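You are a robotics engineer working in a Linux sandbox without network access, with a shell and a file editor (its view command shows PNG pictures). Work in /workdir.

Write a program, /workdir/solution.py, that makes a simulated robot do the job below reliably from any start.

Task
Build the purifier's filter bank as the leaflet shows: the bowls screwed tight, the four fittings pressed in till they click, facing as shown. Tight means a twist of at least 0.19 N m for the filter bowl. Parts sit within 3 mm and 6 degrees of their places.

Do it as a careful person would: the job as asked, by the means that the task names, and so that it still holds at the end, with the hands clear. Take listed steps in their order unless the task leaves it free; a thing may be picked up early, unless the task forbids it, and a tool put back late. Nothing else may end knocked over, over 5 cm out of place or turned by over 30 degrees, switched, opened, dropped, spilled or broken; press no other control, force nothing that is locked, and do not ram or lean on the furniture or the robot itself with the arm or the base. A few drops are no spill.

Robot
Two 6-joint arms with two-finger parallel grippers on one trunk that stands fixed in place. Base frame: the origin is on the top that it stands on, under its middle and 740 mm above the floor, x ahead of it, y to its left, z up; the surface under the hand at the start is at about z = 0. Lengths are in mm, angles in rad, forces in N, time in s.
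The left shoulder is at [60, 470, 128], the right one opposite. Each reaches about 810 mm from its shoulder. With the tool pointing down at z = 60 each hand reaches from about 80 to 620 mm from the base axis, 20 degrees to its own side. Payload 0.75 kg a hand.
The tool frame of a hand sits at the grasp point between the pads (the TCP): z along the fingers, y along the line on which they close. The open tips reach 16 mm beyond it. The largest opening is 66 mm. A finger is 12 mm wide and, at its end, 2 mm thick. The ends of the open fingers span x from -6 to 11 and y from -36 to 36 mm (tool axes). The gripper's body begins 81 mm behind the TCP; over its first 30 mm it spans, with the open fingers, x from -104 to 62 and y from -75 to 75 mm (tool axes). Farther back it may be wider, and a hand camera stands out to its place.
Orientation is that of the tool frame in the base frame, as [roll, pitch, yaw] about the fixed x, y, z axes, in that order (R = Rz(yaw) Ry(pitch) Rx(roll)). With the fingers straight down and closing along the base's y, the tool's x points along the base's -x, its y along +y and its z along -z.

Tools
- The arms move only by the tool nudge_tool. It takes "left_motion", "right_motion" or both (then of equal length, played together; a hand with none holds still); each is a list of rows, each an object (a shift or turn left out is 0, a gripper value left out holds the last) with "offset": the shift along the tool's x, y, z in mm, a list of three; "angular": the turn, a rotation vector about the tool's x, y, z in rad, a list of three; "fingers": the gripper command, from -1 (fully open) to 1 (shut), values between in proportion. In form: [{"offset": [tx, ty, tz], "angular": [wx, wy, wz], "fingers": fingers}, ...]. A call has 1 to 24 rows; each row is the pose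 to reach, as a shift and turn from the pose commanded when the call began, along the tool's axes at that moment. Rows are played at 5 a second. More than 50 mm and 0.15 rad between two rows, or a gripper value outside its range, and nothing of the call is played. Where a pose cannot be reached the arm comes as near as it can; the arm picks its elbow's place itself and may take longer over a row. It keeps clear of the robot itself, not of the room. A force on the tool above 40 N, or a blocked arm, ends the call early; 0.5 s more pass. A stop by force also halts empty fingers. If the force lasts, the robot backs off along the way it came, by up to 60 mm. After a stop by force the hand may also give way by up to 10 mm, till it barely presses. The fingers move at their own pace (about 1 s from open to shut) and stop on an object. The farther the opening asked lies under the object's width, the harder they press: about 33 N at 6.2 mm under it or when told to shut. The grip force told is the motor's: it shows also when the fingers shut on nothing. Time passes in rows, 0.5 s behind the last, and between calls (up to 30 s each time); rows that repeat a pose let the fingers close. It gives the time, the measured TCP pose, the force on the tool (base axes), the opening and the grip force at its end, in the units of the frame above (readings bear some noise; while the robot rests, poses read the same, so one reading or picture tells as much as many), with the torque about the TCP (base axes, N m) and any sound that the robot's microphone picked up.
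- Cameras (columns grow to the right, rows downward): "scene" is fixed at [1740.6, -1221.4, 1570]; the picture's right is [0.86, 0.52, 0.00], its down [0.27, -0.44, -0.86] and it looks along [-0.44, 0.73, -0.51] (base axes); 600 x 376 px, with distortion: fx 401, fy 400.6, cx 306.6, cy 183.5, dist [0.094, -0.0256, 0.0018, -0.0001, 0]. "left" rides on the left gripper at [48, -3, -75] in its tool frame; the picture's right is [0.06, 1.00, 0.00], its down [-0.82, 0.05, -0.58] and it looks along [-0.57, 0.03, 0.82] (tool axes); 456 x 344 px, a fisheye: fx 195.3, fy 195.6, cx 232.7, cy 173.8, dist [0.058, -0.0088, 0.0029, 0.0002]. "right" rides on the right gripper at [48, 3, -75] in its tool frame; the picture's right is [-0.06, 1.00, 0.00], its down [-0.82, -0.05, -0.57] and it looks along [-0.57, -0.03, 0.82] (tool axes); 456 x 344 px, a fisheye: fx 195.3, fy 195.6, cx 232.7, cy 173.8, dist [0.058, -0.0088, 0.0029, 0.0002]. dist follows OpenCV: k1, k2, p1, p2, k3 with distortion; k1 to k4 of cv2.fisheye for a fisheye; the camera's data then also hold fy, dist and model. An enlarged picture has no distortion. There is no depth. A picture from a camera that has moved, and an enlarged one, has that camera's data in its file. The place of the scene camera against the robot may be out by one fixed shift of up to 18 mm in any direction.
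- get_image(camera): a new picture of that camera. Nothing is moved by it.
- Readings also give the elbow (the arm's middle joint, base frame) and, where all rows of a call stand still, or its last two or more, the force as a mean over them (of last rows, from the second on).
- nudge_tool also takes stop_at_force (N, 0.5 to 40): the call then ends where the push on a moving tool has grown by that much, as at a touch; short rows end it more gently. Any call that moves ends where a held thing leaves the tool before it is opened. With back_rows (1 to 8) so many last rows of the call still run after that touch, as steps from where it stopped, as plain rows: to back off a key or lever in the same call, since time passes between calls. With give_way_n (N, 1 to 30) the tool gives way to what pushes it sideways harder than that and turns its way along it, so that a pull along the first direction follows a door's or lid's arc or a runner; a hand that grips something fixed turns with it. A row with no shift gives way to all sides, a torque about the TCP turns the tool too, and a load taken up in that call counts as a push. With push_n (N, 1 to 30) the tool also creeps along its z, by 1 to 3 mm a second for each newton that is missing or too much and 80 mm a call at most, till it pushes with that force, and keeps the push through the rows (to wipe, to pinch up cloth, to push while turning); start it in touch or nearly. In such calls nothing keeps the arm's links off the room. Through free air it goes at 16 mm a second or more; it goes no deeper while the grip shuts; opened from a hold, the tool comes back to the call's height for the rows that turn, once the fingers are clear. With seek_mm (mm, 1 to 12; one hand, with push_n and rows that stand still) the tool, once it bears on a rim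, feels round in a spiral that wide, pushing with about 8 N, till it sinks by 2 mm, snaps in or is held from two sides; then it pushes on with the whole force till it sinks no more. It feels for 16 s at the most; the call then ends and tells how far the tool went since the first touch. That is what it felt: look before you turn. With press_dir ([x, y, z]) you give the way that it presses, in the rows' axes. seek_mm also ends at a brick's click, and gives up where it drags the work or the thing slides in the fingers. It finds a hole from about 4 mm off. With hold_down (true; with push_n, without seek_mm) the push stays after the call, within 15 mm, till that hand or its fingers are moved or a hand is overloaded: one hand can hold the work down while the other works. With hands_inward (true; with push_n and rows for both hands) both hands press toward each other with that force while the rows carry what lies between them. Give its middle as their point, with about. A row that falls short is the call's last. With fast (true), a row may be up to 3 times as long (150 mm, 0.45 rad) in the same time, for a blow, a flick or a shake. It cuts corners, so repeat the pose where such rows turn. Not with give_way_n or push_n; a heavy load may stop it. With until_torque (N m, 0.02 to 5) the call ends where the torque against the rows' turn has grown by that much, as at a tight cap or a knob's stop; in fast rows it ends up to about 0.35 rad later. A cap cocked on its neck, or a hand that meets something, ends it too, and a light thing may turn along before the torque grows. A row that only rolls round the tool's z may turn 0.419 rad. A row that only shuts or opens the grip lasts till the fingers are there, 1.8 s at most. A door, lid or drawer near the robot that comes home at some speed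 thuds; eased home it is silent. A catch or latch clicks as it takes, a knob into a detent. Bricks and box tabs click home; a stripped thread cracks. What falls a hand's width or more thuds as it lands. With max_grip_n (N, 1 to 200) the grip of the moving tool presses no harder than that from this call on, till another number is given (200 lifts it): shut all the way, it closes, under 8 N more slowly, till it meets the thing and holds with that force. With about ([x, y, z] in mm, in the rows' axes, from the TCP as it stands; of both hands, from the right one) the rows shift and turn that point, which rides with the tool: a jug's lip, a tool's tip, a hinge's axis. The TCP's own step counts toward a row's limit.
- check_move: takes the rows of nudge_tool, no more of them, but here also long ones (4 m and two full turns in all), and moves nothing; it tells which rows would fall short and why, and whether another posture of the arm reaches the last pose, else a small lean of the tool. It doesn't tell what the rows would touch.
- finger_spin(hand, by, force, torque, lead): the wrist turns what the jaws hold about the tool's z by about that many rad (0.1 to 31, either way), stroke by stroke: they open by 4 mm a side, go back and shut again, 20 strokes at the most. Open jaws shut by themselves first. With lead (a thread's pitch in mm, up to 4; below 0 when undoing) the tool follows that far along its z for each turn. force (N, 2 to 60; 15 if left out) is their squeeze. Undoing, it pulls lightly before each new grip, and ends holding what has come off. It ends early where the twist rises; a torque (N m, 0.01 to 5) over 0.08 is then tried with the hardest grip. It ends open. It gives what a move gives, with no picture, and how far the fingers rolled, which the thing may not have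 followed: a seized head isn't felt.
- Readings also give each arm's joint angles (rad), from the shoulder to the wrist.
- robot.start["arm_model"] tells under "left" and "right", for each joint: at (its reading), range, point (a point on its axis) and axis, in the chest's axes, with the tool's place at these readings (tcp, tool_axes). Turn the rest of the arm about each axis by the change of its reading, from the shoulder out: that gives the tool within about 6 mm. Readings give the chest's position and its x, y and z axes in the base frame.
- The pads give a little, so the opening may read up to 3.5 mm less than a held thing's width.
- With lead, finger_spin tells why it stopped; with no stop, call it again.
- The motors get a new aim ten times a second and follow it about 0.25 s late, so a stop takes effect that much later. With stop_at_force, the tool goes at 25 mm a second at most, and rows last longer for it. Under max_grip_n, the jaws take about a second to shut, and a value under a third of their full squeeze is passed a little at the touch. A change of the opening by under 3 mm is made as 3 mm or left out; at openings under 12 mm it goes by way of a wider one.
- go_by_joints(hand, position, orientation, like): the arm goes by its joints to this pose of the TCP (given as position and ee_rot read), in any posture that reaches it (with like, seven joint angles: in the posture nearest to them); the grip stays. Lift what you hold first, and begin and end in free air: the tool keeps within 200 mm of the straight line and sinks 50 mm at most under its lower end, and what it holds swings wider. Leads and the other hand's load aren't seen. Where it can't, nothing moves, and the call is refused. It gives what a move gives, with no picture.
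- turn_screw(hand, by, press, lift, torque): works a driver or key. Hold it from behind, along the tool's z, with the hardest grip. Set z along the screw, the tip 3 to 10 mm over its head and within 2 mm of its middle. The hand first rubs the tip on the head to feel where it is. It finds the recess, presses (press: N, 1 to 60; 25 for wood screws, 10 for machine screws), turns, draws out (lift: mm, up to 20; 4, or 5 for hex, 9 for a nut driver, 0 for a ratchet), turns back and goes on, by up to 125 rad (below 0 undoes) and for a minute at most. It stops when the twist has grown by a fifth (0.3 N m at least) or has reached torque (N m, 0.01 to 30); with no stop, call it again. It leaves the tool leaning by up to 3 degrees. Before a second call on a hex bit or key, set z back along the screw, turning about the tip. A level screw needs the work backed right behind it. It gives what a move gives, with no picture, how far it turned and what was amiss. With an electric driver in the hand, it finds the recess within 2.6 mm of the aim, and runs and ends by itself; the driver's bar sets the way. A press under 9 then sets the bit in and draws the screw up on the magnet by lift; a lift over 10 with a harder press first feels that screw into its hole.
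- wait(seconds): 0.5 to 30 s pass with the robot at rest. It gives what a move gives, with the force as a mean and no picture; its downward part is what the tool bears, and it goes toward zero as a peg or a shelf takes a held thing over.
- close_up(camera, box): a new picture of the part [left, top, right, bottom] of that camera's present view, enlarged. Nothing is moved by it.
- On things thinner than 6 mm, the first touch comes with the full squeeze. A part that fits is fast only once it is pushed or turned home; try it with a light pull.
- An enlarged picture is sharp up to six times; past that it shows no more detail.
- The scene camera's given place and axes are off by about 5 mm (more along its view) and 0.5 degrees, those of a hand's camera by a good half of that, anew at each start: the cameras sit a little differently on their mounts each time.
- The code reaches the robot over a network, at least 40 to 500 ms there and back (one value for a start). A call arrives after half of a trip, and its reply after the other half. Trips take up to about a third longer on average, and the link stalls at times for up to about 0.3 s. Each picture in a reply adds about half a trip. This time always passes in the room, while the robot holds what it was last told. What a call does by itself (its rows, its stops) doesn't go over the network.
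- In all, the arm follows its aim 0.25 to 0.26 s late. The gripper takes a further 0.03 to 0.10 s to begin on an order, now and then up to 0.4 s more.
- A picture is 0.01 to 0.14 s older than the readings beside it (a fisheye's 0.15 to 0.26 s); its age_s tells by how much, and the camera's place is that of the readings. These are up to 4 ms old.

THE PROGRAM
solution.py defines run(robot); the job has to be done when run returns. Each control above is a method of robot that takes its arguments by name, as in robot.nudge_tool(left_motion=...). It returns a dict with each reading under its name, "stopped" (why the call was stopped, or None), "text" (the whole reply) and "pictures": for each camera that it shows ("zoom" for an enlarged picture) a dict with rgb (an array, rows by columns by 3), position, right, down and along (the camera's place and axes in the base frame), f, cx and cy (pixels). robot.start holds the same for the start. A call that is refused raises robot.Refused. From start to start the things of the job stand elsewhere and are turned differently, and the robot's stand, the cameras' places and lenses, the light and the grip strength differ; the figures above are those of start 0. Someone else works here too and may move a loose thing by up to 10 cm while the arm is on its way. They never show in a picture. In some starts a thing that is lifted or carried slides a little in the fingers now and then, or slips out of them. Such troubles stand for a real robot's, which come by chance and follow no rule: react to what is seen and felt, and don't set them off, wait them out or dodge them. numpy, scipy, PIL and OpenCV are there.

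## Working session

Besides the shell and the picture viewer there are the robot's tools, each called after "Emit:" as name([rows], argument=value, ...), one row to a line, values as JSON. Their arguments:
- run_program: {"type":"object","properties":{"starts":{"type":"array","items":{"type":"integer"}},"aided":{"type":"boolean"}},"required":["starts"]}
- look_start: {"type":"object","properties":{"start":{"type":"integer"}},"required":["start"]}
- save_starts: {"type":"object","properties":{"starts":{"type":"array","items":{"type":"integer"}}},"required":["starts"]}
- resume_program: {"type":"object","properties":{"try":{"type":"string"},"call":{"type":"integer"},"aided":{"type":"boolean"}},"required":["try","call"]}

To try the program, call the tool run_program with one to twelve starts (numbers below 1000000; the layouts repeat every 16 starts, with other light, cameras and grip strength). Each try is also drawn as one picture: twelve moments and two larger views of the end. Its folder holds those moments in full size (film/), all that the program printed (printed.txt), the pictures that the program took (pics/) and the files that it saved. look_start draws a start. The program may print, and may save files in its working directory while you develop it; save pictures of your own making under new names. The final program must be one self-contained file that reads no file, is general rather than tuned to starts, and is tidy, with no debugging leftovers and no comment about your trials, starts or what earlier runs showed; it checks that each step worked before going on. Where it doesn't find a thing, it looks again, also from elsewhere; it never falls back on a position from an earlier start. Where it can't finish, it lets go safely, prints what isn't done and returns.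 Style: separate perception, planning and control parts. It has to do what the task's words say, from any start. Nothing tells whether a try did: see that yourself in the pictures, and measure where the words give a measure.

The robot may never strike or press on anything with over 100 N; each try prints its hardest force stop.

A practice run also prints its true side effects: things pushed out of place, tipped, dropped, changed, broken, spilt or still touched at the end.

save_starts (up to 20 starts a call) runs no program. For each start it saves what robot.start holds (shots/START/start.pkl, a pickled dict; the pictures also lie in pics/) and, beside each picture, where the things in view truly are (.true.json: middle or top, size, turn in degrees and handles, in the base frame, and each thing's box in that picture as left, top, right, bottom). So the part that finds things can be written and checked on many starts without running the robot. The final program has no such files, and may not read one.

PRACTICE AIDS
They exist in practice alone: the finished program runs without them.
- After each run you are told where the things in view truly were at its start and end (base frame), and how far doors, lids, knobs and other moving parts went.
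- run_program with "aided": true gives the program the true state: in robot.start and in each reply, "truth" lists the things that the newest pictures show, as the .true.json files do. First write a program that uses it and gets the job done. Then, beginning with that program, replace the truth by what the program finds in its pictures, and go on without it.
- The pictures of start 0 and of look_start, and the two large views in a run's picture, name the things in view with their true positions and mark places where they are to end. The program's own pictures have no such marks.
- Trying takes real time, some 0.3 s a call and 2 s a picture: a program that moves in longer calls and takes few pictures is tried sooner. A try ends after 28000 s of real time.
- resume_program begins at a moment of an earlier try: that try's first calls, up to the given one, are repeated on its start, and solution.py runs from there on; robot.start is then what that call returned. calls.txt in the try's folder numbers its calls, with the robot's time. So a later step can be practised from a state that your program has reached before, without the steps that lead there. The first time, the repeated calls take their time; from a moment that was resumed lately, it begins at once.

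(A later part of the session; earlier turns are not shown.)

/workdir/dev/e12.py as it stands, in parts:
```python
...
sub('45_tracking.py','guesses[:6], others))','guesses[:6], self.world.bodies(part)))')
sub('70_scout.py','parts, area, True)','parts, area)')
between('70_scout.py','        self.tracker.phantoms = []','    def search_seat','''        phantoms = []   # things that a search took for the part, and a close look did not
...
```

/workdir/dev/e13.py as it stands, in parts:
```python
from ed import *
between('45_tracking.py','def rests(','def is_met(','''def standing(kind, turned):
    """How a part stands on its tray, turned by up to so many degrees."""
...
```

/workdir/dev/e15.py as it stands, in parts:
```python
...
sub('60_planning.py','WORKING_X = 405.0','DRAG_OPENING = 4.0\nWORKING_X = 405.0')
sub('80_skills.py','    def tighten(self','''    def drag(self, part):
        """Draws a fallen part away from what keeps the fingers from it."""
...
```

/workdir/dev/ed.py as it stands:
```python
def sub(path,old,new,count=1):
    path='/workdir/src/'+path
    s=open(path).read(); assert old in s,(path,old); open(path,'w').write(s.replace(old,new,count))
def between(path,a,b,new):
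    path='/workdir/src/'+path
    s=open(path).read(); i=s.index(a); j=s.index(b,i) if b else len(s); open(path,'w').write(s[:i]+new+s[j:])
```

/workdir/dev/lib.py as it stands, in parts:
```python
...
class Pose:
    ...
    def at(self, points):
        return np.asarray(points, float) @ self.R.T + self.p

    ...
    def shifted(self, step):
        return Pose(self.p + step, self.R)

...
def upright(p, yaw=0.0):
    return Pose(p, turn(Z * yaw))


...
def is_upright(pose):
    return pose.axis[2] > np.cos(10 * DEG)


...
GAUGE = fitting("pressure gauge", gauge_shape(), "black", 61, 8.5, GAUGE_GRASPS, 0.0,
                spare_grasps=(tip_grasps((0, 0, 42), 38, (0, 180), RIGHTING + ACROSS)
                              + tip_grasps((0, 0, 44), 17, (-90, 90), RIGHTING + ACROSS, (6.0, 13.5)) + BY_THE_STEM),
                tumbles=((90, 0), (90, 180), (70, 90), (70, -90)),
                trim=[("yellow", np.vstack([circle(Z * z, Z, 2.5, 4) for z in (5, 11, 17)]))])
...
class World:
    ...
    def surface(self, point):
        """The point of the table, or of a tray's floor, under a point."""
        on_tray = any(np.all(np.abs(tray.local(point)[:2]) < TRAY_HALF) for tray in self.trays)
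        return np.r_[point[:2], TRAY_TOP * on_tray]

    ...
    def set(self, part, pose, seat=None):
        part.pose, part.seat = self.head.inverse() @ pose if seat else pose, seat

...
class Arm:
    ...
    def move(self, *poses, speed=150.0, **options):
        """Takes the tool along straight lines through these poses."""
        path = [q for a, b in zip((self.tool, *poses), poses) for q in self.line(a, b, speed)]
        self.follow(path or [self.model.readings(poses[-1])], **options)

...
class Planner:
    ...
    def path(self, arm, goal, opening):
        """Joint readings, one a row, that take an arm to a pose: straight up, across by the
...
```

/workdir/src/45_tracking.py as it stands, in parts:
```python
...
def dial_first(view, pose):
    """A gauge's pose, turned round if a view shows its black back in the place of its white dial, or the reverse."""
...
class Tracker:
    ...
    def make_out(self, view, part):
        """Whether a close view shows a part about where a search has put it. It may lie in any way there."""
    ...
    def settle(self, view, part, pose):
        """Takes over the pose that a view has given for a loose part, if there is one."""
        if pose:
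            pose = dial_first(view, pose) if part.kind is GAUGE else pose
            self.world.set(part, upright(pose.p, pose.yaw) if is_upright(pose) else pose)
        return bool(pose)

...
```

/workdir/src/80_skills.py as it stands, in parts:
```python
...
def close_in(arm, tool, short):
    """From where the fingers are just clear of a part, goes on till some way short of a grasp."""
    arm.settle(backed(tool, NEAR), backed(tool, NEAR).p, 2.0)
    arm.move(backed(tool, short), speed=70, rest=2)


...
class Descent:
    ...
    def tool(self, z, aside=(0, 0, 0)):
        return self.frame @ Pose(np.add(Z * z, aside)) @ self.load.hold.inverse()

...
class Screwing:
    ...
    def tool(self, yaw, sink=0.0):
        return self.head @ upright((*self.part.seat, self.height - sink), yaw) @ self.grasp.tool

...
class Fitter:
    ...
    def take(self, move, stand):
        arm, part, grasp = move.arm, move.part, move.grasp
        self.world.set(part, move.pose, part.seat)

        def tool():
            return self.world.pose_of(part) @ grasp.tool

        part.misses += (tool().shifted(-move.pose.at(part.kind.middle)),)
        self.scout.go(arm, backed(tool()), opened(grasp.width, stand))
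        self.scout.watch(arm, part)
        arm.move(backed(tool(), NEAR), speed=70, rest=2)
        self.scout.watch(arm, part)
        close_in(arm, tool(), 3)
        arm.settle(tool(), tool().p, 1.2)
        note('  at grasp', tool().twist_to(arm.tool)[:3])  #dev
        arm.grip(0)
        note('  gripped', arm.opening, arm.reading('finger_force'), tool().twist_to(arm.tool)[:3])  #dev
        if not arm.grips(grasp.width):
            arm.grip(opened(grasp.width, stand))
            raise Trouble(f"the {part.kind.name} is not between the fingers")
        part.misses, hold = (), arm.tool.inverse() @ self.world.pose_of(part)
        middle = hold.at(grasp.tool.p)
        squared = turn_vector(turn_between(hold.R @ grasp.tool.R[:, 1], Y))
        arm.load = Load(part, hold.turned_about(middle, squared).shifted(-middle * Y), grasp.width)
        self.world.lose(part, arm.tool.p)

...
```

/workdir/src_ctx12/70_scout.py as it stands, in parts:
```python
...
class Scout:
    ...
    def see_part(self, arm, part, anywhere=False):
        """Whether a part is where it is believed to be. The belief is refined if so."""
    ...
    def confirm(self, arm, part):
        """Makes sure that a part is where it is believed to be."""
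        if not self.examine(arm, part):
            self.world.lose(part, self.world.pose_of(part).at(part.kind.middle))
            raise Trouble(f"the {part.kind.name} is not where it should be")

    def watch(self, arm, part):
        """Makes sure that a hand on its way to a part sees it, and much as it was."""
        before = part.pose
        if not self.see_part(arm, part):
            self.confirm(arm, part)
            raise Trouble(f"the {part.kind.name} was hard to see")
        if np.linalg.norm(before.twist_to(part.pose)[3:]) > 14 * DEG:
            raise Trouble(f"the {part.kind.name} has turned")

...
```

```bash
cd /workdir; cat src/00_head.py src/24_things.py; cat dev/dr.py; cat dev/lg.sh dev/tr.sh
```

```text
"""Builds the purifier's filter bank with two soft, roughly calibrated arms.

The file has five parts: geometry, models of the things, perception, control and
planning, followed by the job itself. Lengths are in mm, angles in rad.
"""
from contextlib import suppress
from copy import copy
from dataclasses import dataclass, field, replace
from functools import cached_property, lru_cache
from heapq import heappop, heappush
from itertools import count as counter, islice, product, takewhile

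import cv2
import numpy as np
from scipy.ndimage import gaussian_filter1d, maximum_filter
from scipy.optimize import least_squares
from scipy.spatial import ConvexHull
from scipy.spatial.transform import Rotation

cv2.setNumThreads(1)
# --------------------------------------------------------------------------------------
# The head, the leaflet and the parts
# --------------------------------------------------------------------------------------

# The head's frame has its origin on the table, x toward the ports and y from IN to OUT.
SOCKETS = [(-17.0, y) for y in (-82.0, 0.0, 82.0)]
PORTS = [(46.1, y) for y in (-123.0, -41.0, 41.0, 123.0)]
DECK, COLLAR_TOP, PEG_TOP, PORT_TOP = 24.0, 40.0, 47.0, 38.2
CARTRIDGE_TOP, TUBE_TOP, CAP_TOP = 113.3, 121.0, 127.0
WALL_X, WALL_TOP = -66.5, 47.0
TRAY_HALF, TRAY_TOP, TRAY_RIM, HOLDER_FLOOR = np.array([132.0, 122.0]), 4.0, 13.0, 6.0
LOOSE = 31.0   # the height of the foot of a fitting or bowl that stands loosely on its seat
PERCH = 118.0  # that of a seal that has just been set onto its tube
SLID = 34.0    # that of a seal that has been slid down as far as the fingers go beside it
THREAD_START, PITCH = 32.5, 3.0
DIAL = np.array([9.4, 0.0, 42.0])


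def head_shape():
    shape = Shape(spots=[(x, y, DECK) for x in (20, 55) for y in (-82, 0, 82)])
    shape.line((62.5, -135, DECK), (62.5, 135, DECK))
    shape.block((-66, 66), (-150, 150), (0, DECK)).block((WALL_X - 2, WALL_X + 2), (-150, 150), (0, WALL_TOP))
    for xy in SOCKETS:
        shape.rim(COLLAR_TOP, 32.8, xy).rim(COLLAR_TOP, 27.55, xy).pillar(DECK, COLLAR_TOP, 32.8, xy)
        shape.rim(PEG_TOP, 3.75, xy).wall(38, 44, 5.54, xy).solid(DECK, PEG_TOP - 1.5, 5.5, xy)
    for xy in PORTS:
        shape.rim(PORT_TOP, 4.87, xy).rim(PORT_TOP, 10.35, xy).solid(DECK, PORT_TOP, 10.35, xy)
    return shape


def leaflet_shape():
    """A board that leans back from its front edge, which is the frame's y axis, over a flat base."""
    board = np.array([[0, -210, 1], [0, 210, 1], [-133, 210, 269], [-133, -210, 269]], float)
    back = np.array([[-193, -210, 1], [-193, 210, 1]], float)
    shape = Shape(blocks=[np.vstack([board, back])], spots=list(0.93 * board + 0.07 * board.mean(0)), spacing=14.0)
    for a, b in zip([*board, *back], [*np.roll(board, 1, axis=0), *board[:2]]):
        shape.line(a, b)
    return shape


def tray_shape():
    """A tray's rim. As an obstacle it is a little lower than it is, since a fingertip may rest on it."""
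    shape = Shape(spots=[(x, y, TRAY_TOP) for x in (-100, -50, 0, 50, 100) for y in (-90, 0, 90)], spacing=12.0)
    for x, y in (TRAY_HALF, -TRAY_HALF):
        shape.line((-0.9 * x, y, TRAY_RIM), (0.9 * x, y, TRAY_RIM)).block((-x, x), (y - 3, y + 3), (0, TRAY_RIM - 3))
        shape.line((x, -0.9 * y, TRAY_RIM), (x, 0.9 * y, TRAY_RIM)).block((x - 3, x + 3), (-y, y), (0, TRAY_RIM - 3))
    return shape


def sleeve(height, radius, bore, chamfer):
    """A hollow cylinder whose bore is chamfered at both ends."""
    shape = Shape().wall(1, height - 1, radius).solid(chamfer + 0.3, height - chamfer - 0.3, radius - 0.1)
    return shape.rim(0.6, radius).rim(height - 0.6, radius).rim(chamfer, bore).rim(height - chamfer, bore)


def bowl_shape():
    shape = Shape().rim(0, 25.6).wall(1, 15, 25.6).rim(15, 29).rim(19, 29).wall(72, 107, 26.1)
    shape.grain = [point for z in (27, 40, 53, 66) for point in circle(Z * z, Z, 22, 7)]
    shape.spots = [point for z in (33, 70, 102) for point in circle(Z * z, Z, 20, 6)]
    return shape.rim(108, 26.1).rim(112, 22.2).solid(1, 107, 25.4).solid(15.3, 18.7, 28.8).pillar(0, 111, 26)


def stem():
    return Shape(spacing=3.0).drum((0, 0, 1.1), (0, 0, 12.8), 4.67)


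def elbow_shape():
    """An elbow whose branch points along x."""
    shape = stem().drum((0, 0, 12.8), (0, 0, 36), 8.0).rim(38, 6.0).drum((21.5, 0, 29), (23.1, 0, 29), 6.05)
    root, end = np.array([[4.0, 0, 29], [20.5, 0, 29]])
    shape.rims += [(end, X, 7.5), (end + 2.6 * X, X, 2.9)]
    shape.walls.append((root, end, 7.5))
    shape.solids.append((root, end - 0.3 * X, 7.4))
    return shape


def gauge_shape():
    """A gauge whose dial faces along x."""
    shape = stem().drum((-7, 0, 42), (8.1, 0, 42), 19.0).solid(12.8, 24, 6.4)
    shape.rims += [(np.array([-9.0, 0, 42]), X, 17.0), (DIAL, X, 17.0)]
    return shape


@dataclass(eq=False)
class Kind:
    """A kind of thing. A part's frame has its origin at the middle of its foot, z up."""

    name: str
    shape: Shape
    colour: str
    height: float = 0.0
    radius: float = 100.0
    grasps: list = ()
    entries: tuple = ()      # the heights at which its foot passes onto or into something
    home: float = 0.0        # the height of its foot in its seat
    push: float = 0.0        # the most force in N with which it is pressed home
    facing: float = None     # the yaw that it has in its seat, unless it is round
    clicks: bool = False
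    reversible: bool = False
    spare_grasps: list = ()  # for when it has fallen over
    tumbles: tuple = ((90, 0),)   # how it may lie then: its tilt and its roll about itself, in degrees
    trim: tuple = ()         # further pairs of a colour and points that show it

    @property
    def middle(self):
        return Z * self.height / 2

    def alike(self, pose):
        """The poses that cannot be told from this one."""
        ends = [pose]
        if self.reversible and pose.axis[2] < 0.7:
            ends.append(pose @ Pose(2 * self.middle, turn(X * np.pi)))
        yaws = np.arange(-180, 180, 10) * DEG if self.facing is None else [0.0]
        return [end @ upright((0, 0, 0), yaw) for end in ends for yaw in yaws]

    def faces_right(self, pose):
        return self.facing is None or abs(wrap(pose.yaw - self.facing)) < 5.5 * DEG

    def laid(self, axes, point):
        """Its pose with some axes when it rests on a level surface, its middle over a point of that."""
        return Pose(point - axes @ self.middle * [1, 1, 0] - Z * (self.shape.skin @ axes.T)[:, 2].min(), axes)

    @property
    def attitudes(self):
        """The axes with which it may lie."""
        return [turn(Y * tilt * DEG) @ turn(Z * roll * DEG) for tilt, roll in self.tumbles]


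def is_upright(pose):
    return pose.axis[2] > np.cos(10 * DEG)


STEEP, SLANTED = (5, 15, 25, 33, 40), (5, 15, 25, 35, 45, 55)
# The leans with which a thing that lies is stood up, turned round, and stood on its head or laid down from that.
RIGHTING, ACROSS, INVERTING = (-55, -45, -40, 50, 55, 65), (-110, -90, -70, 70, 90, 110), (-140, -130, 130, 140, 175)
ALL_ROUND = RIGHTING + ACROSS + INVERTING
BY_THE_STEM = tip_grasps((0, 0, 5), 9.3, range(0, 360, 30), (-115, -90, 90, 115), (11.0,))


def rod(name, shape, colour, height, radius, top, entries, home, push):
    """A long part that is the same either way up."""
    pads = (9.5, 13.5) if radius < 15 else (4.0, 9.5)
    spare = (tip_grasps((0, 0, top), 2 * radius, [0], RIGHTING + ACROSS, pads)
             + tip_grasps((0, 0, 0.55 * height), 2 * radius, [0], RIGHTING + ACROSS, pads))
    return Kind(name, shape, colour, height, radius, grasps((0, 0, top), 2 * radius, [0], SLANTED + (-25, -45), 4.0),
                entries, home, push, reversible=True, spare_grasps=spare)


def cartridge(name, colour):
    return rod(f"{name} cartridge", sleeve(79, 19.1, 9.85, 1.65), colour, 79, 19, 64, (TUBE_TOP,), 34.3, 25.0)


def fitting(name, shape, colour, height, radius, ways, facing, **more):
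    return Kind(name, shape, colour, height, radius, ways, (PORT_TOP,), 26.0, 34.0, facing, clicks=True, **more)


def elbow(name, colour, facing):
    spare = (tip_grasps((7.5, 0, 29), 31, (-90, 90), ALL_ROUND) + tip_grasps((0, 0, 28), 16, (0, 180), ALL_ROUND)
             + tip_grasps((16, 0, 29), 15, (-90, 90), (-90, -65, 65, 90), axes=turn(Y * np.pi / 2))
             + tip_grasps((0, 0, 19), 38, (-90, 90), (-115, -90, -65, 65, 90, 115), (10.0,), turn(Y * np.pi / 2))
             + BY_THE_STEM)
    tumbles = (*((90, roll) for roll in (90, -90, 120, -120, 150, -150, 180, 55, -55, 0)), (180, 0))
    return fitting(name, elbow_shape(), colour, 38, 8, ELBOW_GRASPS, facing, spare_grasps=spare, tumbles=tumbles)


# To slide the head, the open fingers straddle its back wall, or its outer bowls once these are tight.
WALL_FORKS = [grasp for y, skew in product((-138, -122, -108, 108, 122, 138), (0, -15, 15))
              for grasp in grasps((WALL_X, y, 40), 15, [skew - 90 * np.sign(y)], (-25, -10, 5, 15, 25, 35), 8.0,
                                  cost=abs(skew) / 30)]
BOWL_FORKS = [grasp for (x, y), skew in product(SOCKETS[::2], (0, 15, 30))
              for grasp in grasps((x, y, 120), 63, [(skew - 90) * np.sign(y)], (5, 15, 25, 35, 45), 6.0, cost=skew / 30)]
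ELBOW_GRASPS = (grasps((1, 0, 29), 16, (0, 180), (-40, -25, -10) + SLANTED, 6.0, 16.5)
                + grasps((7.5, 0, 29), 31, (-90, 90), (-45, 15, 45), 9.0, 16.5, 2.0))
GAUGE_GRASPS = (grasps((0, 0, 45), 17, (-90, 90), (-40, -25, -10) + SLANTED, 6.0)
                + grasps((0, 0, 42), 38, (0, 180), (-45, -10) + SLANTED[:-1], 9.0, cost=0.3)
                + rim_grasps((0, 0, 42), 38, (90, 100, 110, 120), (15, 25, 35, 45, 50), 9.5, 0.6))
STOPPER_GRASPS = grasps((0, 0, 24), 18, [0], SLANTED + (40, 50, -15, -40, -45, -50), 8.0, 16.5)
# A seal is carried by its wall. It is tight on its tube: it is slid down by its rim, which
# keeps it square, and pressed home with the fingertips.
SEAL_GRASPS = [grasp for y, lean in product((-12.1, 12.1), STEEP)
               for grasp in grasps((0.11 * lean, y, 7), 7.8, [0], [lean], above=4.3)]
SEAL_SLIDES, SEAL_PRESSES = corner_grasps((-4.5, 0, -1.5), 32), corner_grasps((0.8, 0, 9.3), 23)

HEAD = Kind("filter head", head_shape(), "white")
LEAFLET = Kind("leaflet", leaflet_shape(), "white")
TRAY = Kind("tray", tray_shape(), "grey")
HOLDER, PEG = Shape().drum((0, 0, -2), (0, 0, 12.3), 9.0), Shape().solid(0, 22, 5.5)
EITHER_END = ((90, 0), (180, 0))
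TUBE = rod("core tube", sleeve(96, 8.9, 5.85, 0.95), "grey", 96, 9, 80, (PEG_TOP,), 25.0, 15.0)
SEAL = Kind("rubber seal", sleeve(9.3, 16, 9.6, 1.35), "red", 9.3, 16, SEAL_GRASPS, (TUBE_TOP,), 25.0, 34.0,
            reversible=True, spare_grasps=[grasp for y in (-12.1, 12.1)
                                           for grasp in tip_grasps((0, y, 8), 7.8, [0], RIGHTING, (13.5,))])
SEDIMENT, CARBON, MINERAL = cartridge("sediment", "white"), cartridge("carbon", "black"), cartridge("mineral", "blue")
CAP = Kind("end cap", Shape().drum((0, 0, 0.4), (0, 0, 12.9), 17).rim(14, 15.7).rim(0, 9.5), "green", 14, 17,
           grasps((0, 0, 9), 34, [0], STEEP, above=3.5), (TUBE_TOP,), CARTRIDGE_TOP, 25.0,
           spare_grasps=tip_grasps((0, 0, 7), 34, [0], ALL_ROUND, (11.0,)), tumbles=EITHER_END)
BOWL = Kind("filter bowl", bowl_shape(), "clear", 112, 26, grasps((0, 0, 96), 53, [0], SLANTED + (-25, -45), 4.0),
            (CAP_TOP, CARTRIDGE_TOP, COLLAR_TOP), 25.0, tumbles=EITHER_END,
            spare_grasps=(tip_grasps((0, 0, 90), 53, [0], RIGHTING + ACROSS, (3.0,))
                          + tip_grasps((0, 0, 7), 51, [0], ACROSS + INVERTING, (9.5,))))
INLET, OUTLET = elbow("blue inlet elbow", "blue", -np.pi / 2), elbow("yellow outlet elbow", "yellow", np.pi / 2)
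GAUGE = fitting("pressure gauge", gauge_shape(), "black", 61, 8.5, GAUGE_GRASPS, 0.0,
                spare_grasps=(tip_grasps((0, 0, 42), 38, (0, 180), RIGHTING + ACROSS)
                              + tip_grasps((0, 0, 44), 17, (-90, 90), RIGHTING + ACROSS, (6.0, 13.5)) + BY_THE_STEM),
                tumbles=((90, 0), (90, 180), (70, 90), (70, -90)),
                trim=[("yellow", np.vstack([circle(Z * z, Z, 2.5, 4) for z in (5, 11, 17)]))])
STOPPER = fitting("red stopper", stem().drum((0, 0, 13.45), (0, 0, 28.55), 9.05).rim(29.4, 7.3), "red", 29.4, 9,
                  STOPPER_GRASPS, None, spare_grasps=tip_grasps((0, 0, 22), 18, [0], ALL_ROUND),
                  tumbles=EITHER_END)

TRAYS = [(TUBE, SEAL, INLET, OUTLET, GAUGE, STOPPER), (SEDIMENT, CARBON, MINERAL, CAP, BOWL)]   # left, right
# The leaflet's steps. Within a step the seat that is farthest from the parts' tray comes first.
STEPS = ([(TUBE, xy) for xy in SOCKETS] + [(SEAL, xy) for xy in SOCKETS]
         + list(zip((MINERAL, CARBON, SEDIMENT), SOCKETS[::-1]))
         + [(CAP, xy) for xy in SOCKETS[::-1]] + [(BOWL, xy) for xy in SOCKETS[::-1]]
         + [(INLET, PORTS[0]), (OUTLET, PORTS[3]), (GAUGE, PORTS[1]), (STOPPER, PORTS[2])])


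@dataclass(eq=False)
class Part:
    """One part. Its pose is in the base frame while it is loose, in the head's while it is on
    a seat, and None while it is held or not found; then it is likely to be near some point. It is
    done once it was felt and seen to be home."""

    kind: Kind
    pose: Pose = None
    seat: tuple = None
    done: bool = False
    near: np.ndarray = None
    clicked: bool = False    # a fitting was heard to click home, which locks it
    turned: float = 0.0      # how far a bowl has been screwed down
    misses: tuple = ()       # the tool's poses, about its middle, at which it could not be gripped

    @property
    def fallen(self):
        return bool(self.pose) and not self.seat and not is_upright(self.pose)

    @property
    def hangs(self):
        """Whether it is a seal that has caught askew on the end of its tube."""
        return self.kind is SEAL and bool(self.seat) and self.pose.p[2] > PERCH - 8 and not is_upright(self.pose)

    @property
    def centred(self):
        """Whether its foot is on its seat, and not beside that."""
        return bool(self.seat) and np.linalg.norm(self.pose.p[:2] - self.seat) < 6.5

    def accept(self, tolerance):
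        """Counts it as done if it stands and faces as it should, no more than so far over its home."""
        self.done = (self.centred and self.pose.axis[2] > np.cos(7 * DEG) and self.kind.faces_right(self.pose)
                     and self.pose.p[2] < self.kind.home + tolerance)
        if self.done:
            self.pose = upright((*self.seat, self.kind.home), self.pose.yaw)


@dataclass
class Load:
    """A held part, its pose in the tool's frame, its width between the jaws, and if that pose was seen."""

    part: Part
    hold: Pose
    width: float
    seen: bool = False


class World:
    """Where everything is believed to be."""

    def __init__(self):
        self.head, self.leaflet = None, None
        self.parts = [Part(kind) for kind, _ in STEPS]
        self.holders = []     # the pegs and holders on the trays
        self.trays = []

    def surface(self, point):
        """The point of the table, or of a tray's floor, under a point."""
        on_tray = any(np.all(np.abs(tray.local(point)[:2]) < TRAY_HALF) for tray in self.trays)
        return np.r_[point[:2], TRAY_TOP * on_tray]

    def pose_of(self, part):
        return self.head @ part.pose if part.seat else part.pose

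    def set(self, part, pose, seat=None):
        part.pose, part.seat = self.head.inverse() @ pose if seat else pose, seat

    @staticmethod
    def lose(part, near):
        part.pose, part.seat, part.done, part.near, part.turned = None, None, False, near, 0.0

    def seat_under(self, point, reach):
        return next((seat for seat in SOCKETS + PORTS if np.linalg.norm(self.head.local(point)[:2] - seat) < reach), None)

    def part_on(self, seat, kind):
        return next((part for part in self.parts if part.seat == seat and part.kind is kind), None)

    def is_done(self, kind, seat):
        return any(part.done for part in self.parts if part.seat == seat and part.kind is kind)

    def body_of(self, part):
        return Body(part.kind.shape, self.pose_of(part))

    def part_bodies(self, but=None):
        return [self.body_of(part) for part in self.parts if part.pose and part is not but] + self.holders

    def fixtures(self):
        things = [(HEAD, self.head), (LEAFLET, self.leaflet)] + [(TRAY, tray) for tray in self.trays]
        return [Body(kind.shape, pose) for kind, pose in things if pose]

    def bodies(self, but=None):
        return self.fixtures() + self.part_bodies(but)

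    def with_head_at(self, pose):
        moved = copy(self)
        moved.head = pose
        return moved
"""dr.py RUN: per drop: where it truly landed, what was found, troubles"""
import sys,re,glob,pickle,collections,numpy as np
TN={'blue inlet elbow':'inlet elbow','yellow outlet elbow':'outlet elbow','red stopper':'flush stopper'}
for r in sorted(glob.glob(f'/workdir/runs/{sys.argv[1]}_*')):
    d=pickle.load(open(r+'/log.pkl','rb')); L=open(r+'/out.txt').read().split('\n'); cur=None
    for l in L:
        m=re.match(r'\[(\d+) (\d+)s\] (.*)',l)
        if not m: continue
        c,t=int(m[1]),m[3]
        if t.startswith('DROPPED'):
            name=re.match(r'DROPPED (.*?) \[',t)[1]; cur=dict(name=name,c=c,tr=collections.Counter(),moves=0,found=[])
        elif cur and t.startswith('PRINT While'): cur['tr'][re.sub(r'the '+cur['name'],'it',t.split(': ',1)[1])[:34]]+=1
        elif cur and t.startswith('MOVE'): cur['moves']+=1
        elif cur and t.startswith('found') and '[(' in t: cur['found'].append(re.sub(r'[() ]|\.(?=[,\]])','',t[t.index('[('):]))
        elif cur and t.startswith('RESULT'):
            n=TN.get(cur['name'],cur['name']); pre=[tuple(x['centre']) for e in d['log'][:cur['c']-4] for x in e[2].get('truth') or [] if x['name']==n]
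            new=[x for e in d['log'][cur['c']+1:c] for x in e[2].get('truth') or [] if x['name']==n and not any(np.linalg.norm(np.subtract(x['centre'],p))<8 for p in set(pre))]
            del cur['tr']['test drop.']
            print(r[-2:],f"c{cur['c']}",cur['name'][:13],t.split()[1],'true',(np.int32(new[0]['centre']).tolist(),new[0]['tilt']) if new else None,'found',cur['found'][:1],len(cur['found']),'moves',cur['moves'],dict(cur['tr'])); cur=None
#!/bin/bash
# lg.sh run first last [exclude-regex] : compact log between call numbers
awk -v a=$2 -v b=$3 '{n=substr($1,2)+0; if($1!~/^\[/ || (n>=a&&n<=b))print}' /workdir/runs/$1/out.txt | grep -v "head pan\|TEXT \['stop\|${4:-hover\|calib\|\] head }" | sed 's/  */ /g; s/\[ /[/g; s/ \]/]/g' | cut -c1-170
#!/bin/bash
# tr.sh run [starts]: troubles with their step
r=$1; shift
for d in ${@:-$(ls -d /workdir/runs/${r}_start* | sed 's/.*start//' | sort -n)}; do echo "## $d $(tail -1 /workdir/runs/${r}_start$d/out.txt | cut -c1-70)"
awk '/=== STEP/{step=$0; sub(/.*STEP /,"",step)} /PRINT|Traceback|leant|ABORT/&&!/Not done|is built/{l=$0; sub(/PRINT While /,"",l); sub(/fitting the [a-z ]*: /,"",l); print substr(l,1,105) " <" substr(step,1,26) ">"}' /workdir/runs/${r}_start$d/out.txt | head -${N:-9}; done
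```

```bash
cd /workdir; cp -r src src_ctx13; cat dev/ed.py; python3 - <<'E'
import sys; sys.path.insert(0,'dev')
from ed import *
sub('80_skills.py','''        close_in(arm, tool(), 3)
        arm.settle(tool(), tool().p, 1.2)
''','''        try:
            close_in(arm, tool(), 3)
            arm.settle(tool(), tool().p, 1.2)
        except Stopped:   # the fingertips may touch down beside a part that lies
            if not part.fallen or np.linalg.norm(arm.tool.p - tool().p) > 5:
                raise
            arm.move(arm.tool.shifted(Z), free=False)
''')
sub('70_scout.py','''        if not self.see_part(arm, part):
            self.confirm(arm, part)
''','''        if not self.see_part(arm, part):
            if part.fallen:
                self.make_out(arm, part)
            self.confirm(arm, part)
''')
sub('45_tracking.py','''        """Takes over the pose that a view has given for a loose part, if there is one."""
        if pose:
            pose = dial_first(view, pose) if part.kind is GAUGE else pose
''','''        """Takes over the pose that a view has given for a loose part, if there is one. A pose that is
        sunk into what the part rests on is drawn toward the camera."""
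        if pose:
            skin = pose.at(part.kind.shape.skin)
            sight, sunk = view.pose.p - skin.mean(0), self.world.surface(skin.mean(0))[2] - 3.5 - skin[:, 2].min()
            pose = pose.shifted(sight / sight[2] * max(sunk, 0))
            pose = dial_first(view, pose) if part.kind is GAUGE else pose
''')
E
cat src/35_search.py | sed -n 1,219p
```

```text
def sub(path,old,new,count=1):
    path='/workdir/src/'+path
    s=open(path).read(); assert old in s,(path,old); open(path,'w').write(s.replace(old,new,count))
def between(path,a,b,new):
    path='/workdir/src/'+path
    s=open(path).read(); i=s.index(a); j=s.index(b,i) if b else len(s); open(path,'w').write(s[:i]+new+s[j:])
# --------------------------------------------------------------------------------------
# Searching pictures for things that rest on the table or a tray
# --------------------------------------------------------------------------------------


@dataclass
class Rest:
    """A way in which a thing rests, with the yaws and the step in mm by which it is searched."""

    pose: Pose
    yaws: np.ndarray = field(default_factory=lambda: np.zeros(1))
    step: float = 3.0

    @property
    def yaw_step(self):
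        return np.ptp(self.yaws[:2])


def ramp(value, low, high):
    return np.clip((value - low) / (high - low), 0, 1)


BRIGHT_COLOURS = ("red", "green", "blue", "yellow")


def colour_map(rgb, colour):
    """How well each pixel fits a colour, from 0 to 1."""
    r, g, b = np.moveaxis(np.log(cv2.GaussianBlur(rgb, (0, 0), 0.8) + 10), -1, 0)
    brightest, darkest = np.maximum(np.maximum(r, g), b), np.minimum(np.minimum(r, g), b)
    if colour == "red":
        return ramp(r - np.maximum(g, b), 0.3, 0.5)
    if colour == "green":
        return ramp(g - np.maximum(r, b), 0.03, 0.12)
    if colour == "blue":
        return ramp(b - r, 0.22, 0.4) * ramp(b - g, 0.0, 0.1)
    if colour == "yellow":
        return ramp(g - b, 0.33, 0.5) * ramp(np.abs(r - g - 0.15), 0.3, 0.18)
    plain = ramp(brightest - darkest, 0.4, 0.25)
    level = brightest - np.percentile(brightest, 75)
    if colour == "black":
        return plain * ramp(level, -0.45, -0.8)
    if colour == "white":
        return plain * ramp(darkest - np.percentile(brightest, 75), -0.45, -0.15)
    if colour == "clear":
        return ramp(r - b, 0.22, 0.08) * ramp(b - r, 0.4, 0.25) * ramp(level, -1.1, -0.7)
    return plain * (0.5 + 0.5 * ramp(level, -1.0, -0.5))


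class Clues:
    """A view's edges and colours, without what known things account for."""

    def __init__(self, view, known=(), margin=1.5):
        self.view, self.free, self.maps, self.margin = view, view.clear.copy(), {}, margin
        smooth = cv2.GaussianBlur(view.rgb, (0, 0), 1.0)
        dx, dy = (cv2.Sobel(smooth, cv2.CV_32F, *order) for order in ((1, 0), (0, 1)))
        thin = cv2.Canny(dx.astype(np.int16), dy.astype(np.int16), 14, 26, L2gradient=True) > 0
        doubled = np.dstack([(dx * dx - dy * dy).sum(2), 2 * (dx * dy).sum(2)])
        strength = np.linalg.norm(doubled, axis=2)
        self.edges = (doubled * (thin / (strength + 1500))[..., None]).astype(np.float32)
        for body in known:
            self.explain(body)

    def explain(self, body):
        for corners in body.shape.hulls(self.margin):
            self.view.cover(body.pose.at(corners), self.free)
        self.maps = {}

    def map(self, key):
        """A colour's map, or for a number the edges' directions spread by so many pixels. The
        last channel tells where the map counts."""
        if key not in self.maps:
            if isinstance(key, str):
                values = colour_map(self.view.rgb, key)[..., None]
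            else:
                values = cv2.GaussianBlur(self.edges, (0, 0), key) * key * 2.5
                values /= np.maximum(np.linalg.norm(values, axis=2, keepdims=True), 1)
            self.maps[key] = np.dstack([values * self.free[..., None], self.free]).astype(np.float32)
        return self.maps[key]

    def sample(self, key, pixels):
        grid = np.clip(pixels, -1e4, 1e4).astype(np.float32)
        return cv2.remap(self.map(key), grid, None, cv2.INTER_LINEAR, borderMode=cv2.BORDER_CONSTANT)

    def support(self, pixels, normals, spread):
        """For each row of pixels: the shares that lie on edges with these normals, and that count."""
        found = self.sample(float(np.clip(np.round(2 * spread) / 2, 1.5, 16)), pixels)
        x, y = normals.T
        return np.array([found[..., 0] * (x * x - y * y) + found[..., 1] * 2 * x * y, found[..., 2]]).mean(2)

    def support_at(self, points, tangents, shifts, blur):
        spread = blur * self.view.f / np.linalg.norm(points.mean(0) - self.view.pose.p)
        normals = edge_normals(self.view, points, tangents)
        return self.support(self.view.pixels(points + shifts[:, None]), normals, spread)


def match(clues, kind, pose, shifts, blur):
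    """How well a kind of thing, at a pose moved by each of some shifts, fits all views."""
    shape, score = kind.shape, 0.0
    for colour, points in [*kind.trim, (kind.colour, shape.paint)]:
        samples = [clue.sample(colour, clue.view.pixels(pose.at(points) + shifts[:, None])).mean(1) for clue in clues]
        coloured, seen = np.sum(samples, axis=0).T
        score = np.maximum(score, ramp(coloured / (seen + 0.05), 0.2, 0.75))
    if score.max() < 0.2:
        return 0 * score
    clues = [clue for clue, sample in zip(clues, samples) if sample[:, 1].max() > 0]
    if shape.grain:
        met, seen = sum(clue.support_at(pose.at(shape.grain), pose.axis, shifts, 4.0) for clue in clues)
        score *= ramp(met / (seen + 0.2), 0.0, 0.35)
    total = 0
    for clue in clues:
        eye = pose.local(clue.view.pose.p)
        points, tangents = shape.edges(eye, shape.spacing)
        keep = ~shape.hides(points, eye, -0.25)
        total = total + clue.support_at(pose.at(points[keep]), tangents[keep] @ pose.R.T, shifts, blur)
    return score * total[0] / (total[1] + 0.4)


def wholeness(clues, kind, pose):
    """For a thing of a bright colour: 1 if nothing round its outline has that colour too, else less."""
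    if kind.colour not in BRIGHT_COLOURS:
        return 1.0
    inside, outside = 1.0, 0.0
    for clue in clues:
        eye = pose.local(clue.view.pose.p)
        away, half = unit(kind.middle - eye), kind.height / 2 + kind.radius + 14
        points = kind.middle + half * away + level_grid(half, 3.0)[:, :2] @ across(away)
        coloured = clue.sample(kind.colour, clue.view.pixels(pose.at(points))[None])[0, :, 0]
        covered = kind.shape.hides(points, eye, 2.0)
        inside, outside = inside + coloured[covered].sum(), outside + coloured[~covered].sum()
    return (inside / (inside + outside)) ** 2


def level_grid(half, step):
    line = np.arange(-half, half + 1e-6, step)
    return np.stack(np.meshgrid(line, line, [0.0]), axis=-1).reshape(-1, 3)


def polish(clues, kind, pose, step, yaw_step):
    """The best match near a pose, and the pose that gives it."""
    for scale in (1.0, 0.4):
        shifts, tried = level_grid(2 * step * scale, step * scale / 2), []
        for yaw in np.array([-0.6, -0.3, 0, 0.3, 0.6]) * yaw_step * scale if yaw_step else [0]:
            turned = pose.turned_about(pose.at(kind.middle), Z * yaw)
            scores = match(clues, kind, turned, shifts, max(1.2, step * scale * 0.6))
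            tried.append((scores.max(), turned.shifted(shifts[scores.argmax()])))
        score, pose = max(tried, key=lambda pair: pair[0])
    return score, pose


def ranked(matches, clues, kind, alone):
    """Triples of score, pose and rest, best first. A thing that is alone has to account for all of its colour."""
    return sorted(((score * (wholeness(clues, kind, pose) if alone else 1), pose, rest) for score, pose, rest in matches),
                  key=lambda triple: -triple[0])


def rough_matches(clues, kind, rests, area, least):
    """For each rest, yaw and tile of an area the best match, if that is good enough."""
    for rest in rests:
        half = 7 * rest.step
        shifts = level_grid(half, rest.step)
        xs, ys = (np.arange(low + half, max(high, low + 1) + half, 2 * half + rest.step) for low, high in np.transpose(area))
        for yaw, x, y in product(rest.yaws, xs, ys):
            pose = upright((x, y, 0), yaw) @ rest.pose
            scores = match(clues, kind, pose, shifts, 0.6 * rest.step)
            if scores.max() > least:
                yield scores.max(), pose.shifted(shifts[scores.argmax()]), rest


def polished(clues, kind, matches):
    return [(*polish(clues, kind, pose, rest.step, rest.yaw_step), rest) for _, pose, rest in matches]


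def search(clues, kind, rests, area, count=1, least=0.2, alone=False):
    """Up to so many things of a kind, in some rests within an area, as pairs of score and pose."""
    candidates = ranked(rough_matches(clues, kind, rests, area, 0.4 * least), clues, kind, alone)[:8 + 4 * count + len(rests)]
    found = []
    while len(found) < count and candidates:
        candidates = ranked(polished(clues, kind, candidates), clues, kind, alone)
        score, pose, _ = candidates[0]
        if score < least:
            break
        found.append((score, pose))
        for clue in clues:
            clue.explain(Body(kind.shape, pose))
        candidates = [c for c in candidates if c[0] > 0.7 * least
                      and np.linalg.norm(c[1].at(kind.middle) - pose.at(kind.middle)) > 1.8 * kind.radius]
    return found


def locate(view, body, others=()):
    """Tries a body all over its spread, and leaves it where its edges fit the picture best."""
    prior = body.pose
    points, tangents = visible_edges(view, body, others)
    if len(points) < 8:
        return Fit()
    pixels, normals = view.pixels(points), edge_normals(view, points, tangents)
    moves = np.array([(view.pixels(points + 0.01 * (twist[:3] + np.cross(twist[3:], points - prior.p))) - pixels)
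                      / 0.01 for twist in body.spread.T])
    _, sizes, ways = np.linalg.svd((moves * normals).sum(2).T / np.sqrt(len(points)), full_matrices=False)
    sizes, ways = sizes[:3], ways[:3]
    step = 1.5
    while np.prod(2 * np.floor(3 * sizes / step) + 1) > 9000:
        step *= 1.15
    lines = [np.arange(-count, count + 1) * step / size for size, count in zip(sizes, np.floor(3 * sizes / step))]
    weights = np.stack(np.meshgrid(*lines), axis=-1).reshape(-1, len(sizes)) @ ways
    weights = weights[np.linalg.norm(weights, axis=1) < 3.3]
    met, seen = Clues(view).support(pixels + np.tensordot(weights, moves, 1), normals, 1.2 * step)
    scores = met / (seen + 0.2) - 0.006 * (weights ** 2).sum(1)
    starts = [np.zeros(len(moves))]
    for _ in range(4):
        starts.append(weights[scores.argmax()])
        scores[np.linalg.norm((weights - starts[-1]) @ ways.T * sizes, axis=1) < 3 * step] = -9
    results = []
    for start in starts:
        body.pose = prior.twisted(body.spread @ start)
        fit = fit_body(view, body, others, (int(3 * step + 4), 6, 4, 3, 3), prior)
        results.append((fit.share * min(1, fit.count / len(points)) - 0.004 * fit.surprise, fit, body.pose))
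    _, fit, body.pose = max(results, key=lambda result: result[0])
    return fit
```

```bash
cd /workdir; python3 - <<'E'
import sys; sys.path.insert(0,'dev')
from ed import *
between('45_tracking.py','''    def settle(self, view, part, pose):''','''    def follow_head''','''    def settle(self, view, part, pose):
        """Takes over the pose that a view has given for a loose part, if there is one. A lying part
        that seems sunk into what it rests on is in fact nearer to the camera."""
        if not pose:
            return False
        pose = dial_first(view, pose) if part.kind is GAUGE else pose
        skin = pose.at(part.kind.shape.skin)
        sight, sunk = view.pose.p - skin.mean(0), self.world.surface(skin.mean(0))[2] - 3.5 - skin[:, 2].min()
        self.world.set(part, upright(pose.p, pose.yaw) if is_upright(pose) else pose.shifted(sight / sight[2] * max(sunk, 0)))
        return True

''')
E
cat dev/opt.py; python3 build.py dev dev/opt.py; export OMP_NUM_THREADS=1; cd dev; (timeout 500 python3 fake.py 0 2>&1 | tail -3 &  timeout 500 python3 fake.py 9 2>&1 | tail -3; wait); cat recorder.py | head -70
```

```text
OPT.update(MAX_TIME=3000)
('red stopper', 41.0) MOVE 8.0 left [531. 190.   6.] -> (46.1, 41.0) hd/lean [-110, 55] w 18
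The filter bank is built.
0 sim 1196 calls 610 pics 214 cpu 44
('red stopper', 41.0) MOVE 7.3 left [620. 259.   6.] -> (46.1, 41.0) hd/lean [10, 40] w 18
The filter bank is built.
9 sim 1317 calls 663 pics 231 cpu 48
import pickle, time, traceback, builtins
np.set_printoptions(suppress=True,linewidth=220,precision=1)
LOG=[]; OUT=open('out.txt','w'); ARMS=[]; VIEWS=[]; FITS=[]; T0=time.time(); NOW=[0.]
def say(*a):
    a=[str(x).replace("np.float64","").replace("array","") for x in a]
    builtins.print(f'[{len(LOG)} {NOW[0]:.0f}s]',*a,file=OUT,flush=True)
note=say
def print(*a):
    say('PRINT',*a)
    if not str(a[0]).startswith('While'): builtins.print(*a)
_call=Link.call
def _logged(self,name,**k):
    t=time.time(); r=_call(self,name,**k); NOW[0]=r.get('time',NOW[0])
    LOG.append((name,k,{a:b for a,b in r.items() if a not in('pictures','text')},{a.side:(a.commanded.p,a.commanded.R) for a in ARMS},time.time()-t))
    if r.get('stopped'): say('STOPPED',name,r['stopped'])
    extra=[l for l in r['text'].split('\n') if l and not l.startswith(('time','left_','right_','chest','left joints','right joints','taken','stops so far','head pan')) and 'times; it has' not in l]
    if extra: say('TEXT',extra)
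    return r
Link.call=_logged
_init=Arm.__init__
def _init2(self,*a,**k): _init(self,*a,**k); ARMS.append(self)
Arm.__init__=_init2
_look=Arm.look
def _look2(self,*a,**k):
    v=_look(self,*a,**k)
    VIEWS.append(dict(call=len(LOG),side=self.side,png=cv2.imencode('.png',np.clip(v.rgb.round(),0,255).astype(np.uint8))[1],f=v.f,cx=v.centre[0],cy=v.centre[1],p=v.pose.p,R=v.pose.R,q=v.q,tool=(v.tool.p,v.tool.R),opening=self.opening,truth=LOG[-1][2].get('truth')))
    v.index=len(VIEWS)-1
    return v
Arm.look=_look2
SHAPES={id(k.shape):k.name for k in (HEAD,LEAFLET,TRAY,*LEAST_MATCH)}; SHAPES[id(HOLDER)]='HOLDER'; SHAPES[id(PEG)]='PEG'
_locate=locate
def locate(view,body,others=(),*a,**k):
    prior=body.pose; fit=_locate(view,body,others,*a,**k)
    FITS.append(dict(view=view.index,who=traceback.extract_stack(limit=2)[0].name,name=SHAPES.get(id(body.shape)),prior=(prior.p,prior.R),spread=body.spread,pose=(body.pose.p,body.pose.R),count=fit.count,share=fit.share,others=[(SHAPES.get(id(o.shape)),o.pose.p,o.pose.R) for o in others]))
    return fit
def dump():
    pickle.dump(dict(log=LOG,views=VIEWS,fits=FITS,errors={a.side:a.model.errors for a in ARMS},mounts={a.side:(a.model.nominal_mount.p,a.model.nominal_mount.R) for a in ARMS}),open('log.pkl','wb'))
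    say('real time',round(time.time()-T0),'cpu',round(time.process_time()),'pictures',len(VIEWS))
def tr(r,name): return [t for t in r['truth'] if t['name']==name]
# ---- states for resuming
OPT=dict(RESUME=None,STOP_AT=None,MAX_TIME=1e9,MAX_TROUBLES=1e9,PUT_BACK=True)
class Abort(BaseException): pass
JOB=[]
def _p(p): return None if p is None else (p.p,p.R)
def _u(p): return None if p is None else Pose(*p)
def save_state():
    j=JOB[0]; w=j.world; st=j.arms[0].link.robot.start
    pickle.dump(dict(start={k:v for k,v in st.items() if k!='truth'},head=_p(w.head),leaflet=_p(w.leaflet),parts=[(_p(p.pose),p.seat,p.done,p.near,p.clicked,p.turned) for p in w.parts],
        holders=[(b.shape is PEG,_p(b.pose)) for b in w.holders],trays=[_p(t) for t in w.trays],home=_p(j.home),working=_p(j.working_place),
        arms=[(a.model.errors,a.sag,_p(a.commanded),a.in_step,a.cast) for a in j.arms]),open(f'state_{len(LOG)+OFFSET[0]}.pkl','wb'))
OFFSET=[0]
def note(*a):
    say(*a)
    if a[0] in ('MOVE','PUSH','stroke'): save_state()
    if a[0]=='=== STEP':
        save_state()
        if OPT['STOP_AT'] and OPT['STOP_AT'] in ' '.join(map(str,a[1:])): raise Abort()
    if NOW[0]>OPT['MAX_TIME']: raise Abort()
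_jinit=Job.__init__
def _jinit2(self,robot): _jinit(self,robot); JOB.append(self)
Job.__init__=_jinit2
class Proxy:
    def __init__(self,robot,start): self._r,self.start=robot,start
    def __getattr__(self,n): return getattr(self._r,n)
def resumed(robot,path):
    s=pickle.load(open('/workdir/runs/'+path,'rb')); j=Job(Proxy(robot,s['start'])); w=j.world
    OFFSET[0]=int(path.split('_')[-1].split('.')[0])
    w.head,w.leaflet,w.trays,j.home,j.working_place=_u(s['head']),_u(s['leaflet']),[_u(t) for t in s['trays']] if 'trays' in s else [Pose(c*[1,1,0]) for c in s['clearings']],_u(s['home']),_u(s['working'])
    for p,(pose,seat,done,near,*more) in zip(w.parts,s['parts']): p.pose,p.seat,p.done,p.near,p.clicked,p.turned=_u(pose),seat,done,near,*(more or (False,0.))
    w.holders=[Body(PEG if peg else HOLDER,_u(p)) for peg,p in s['holders']]
```

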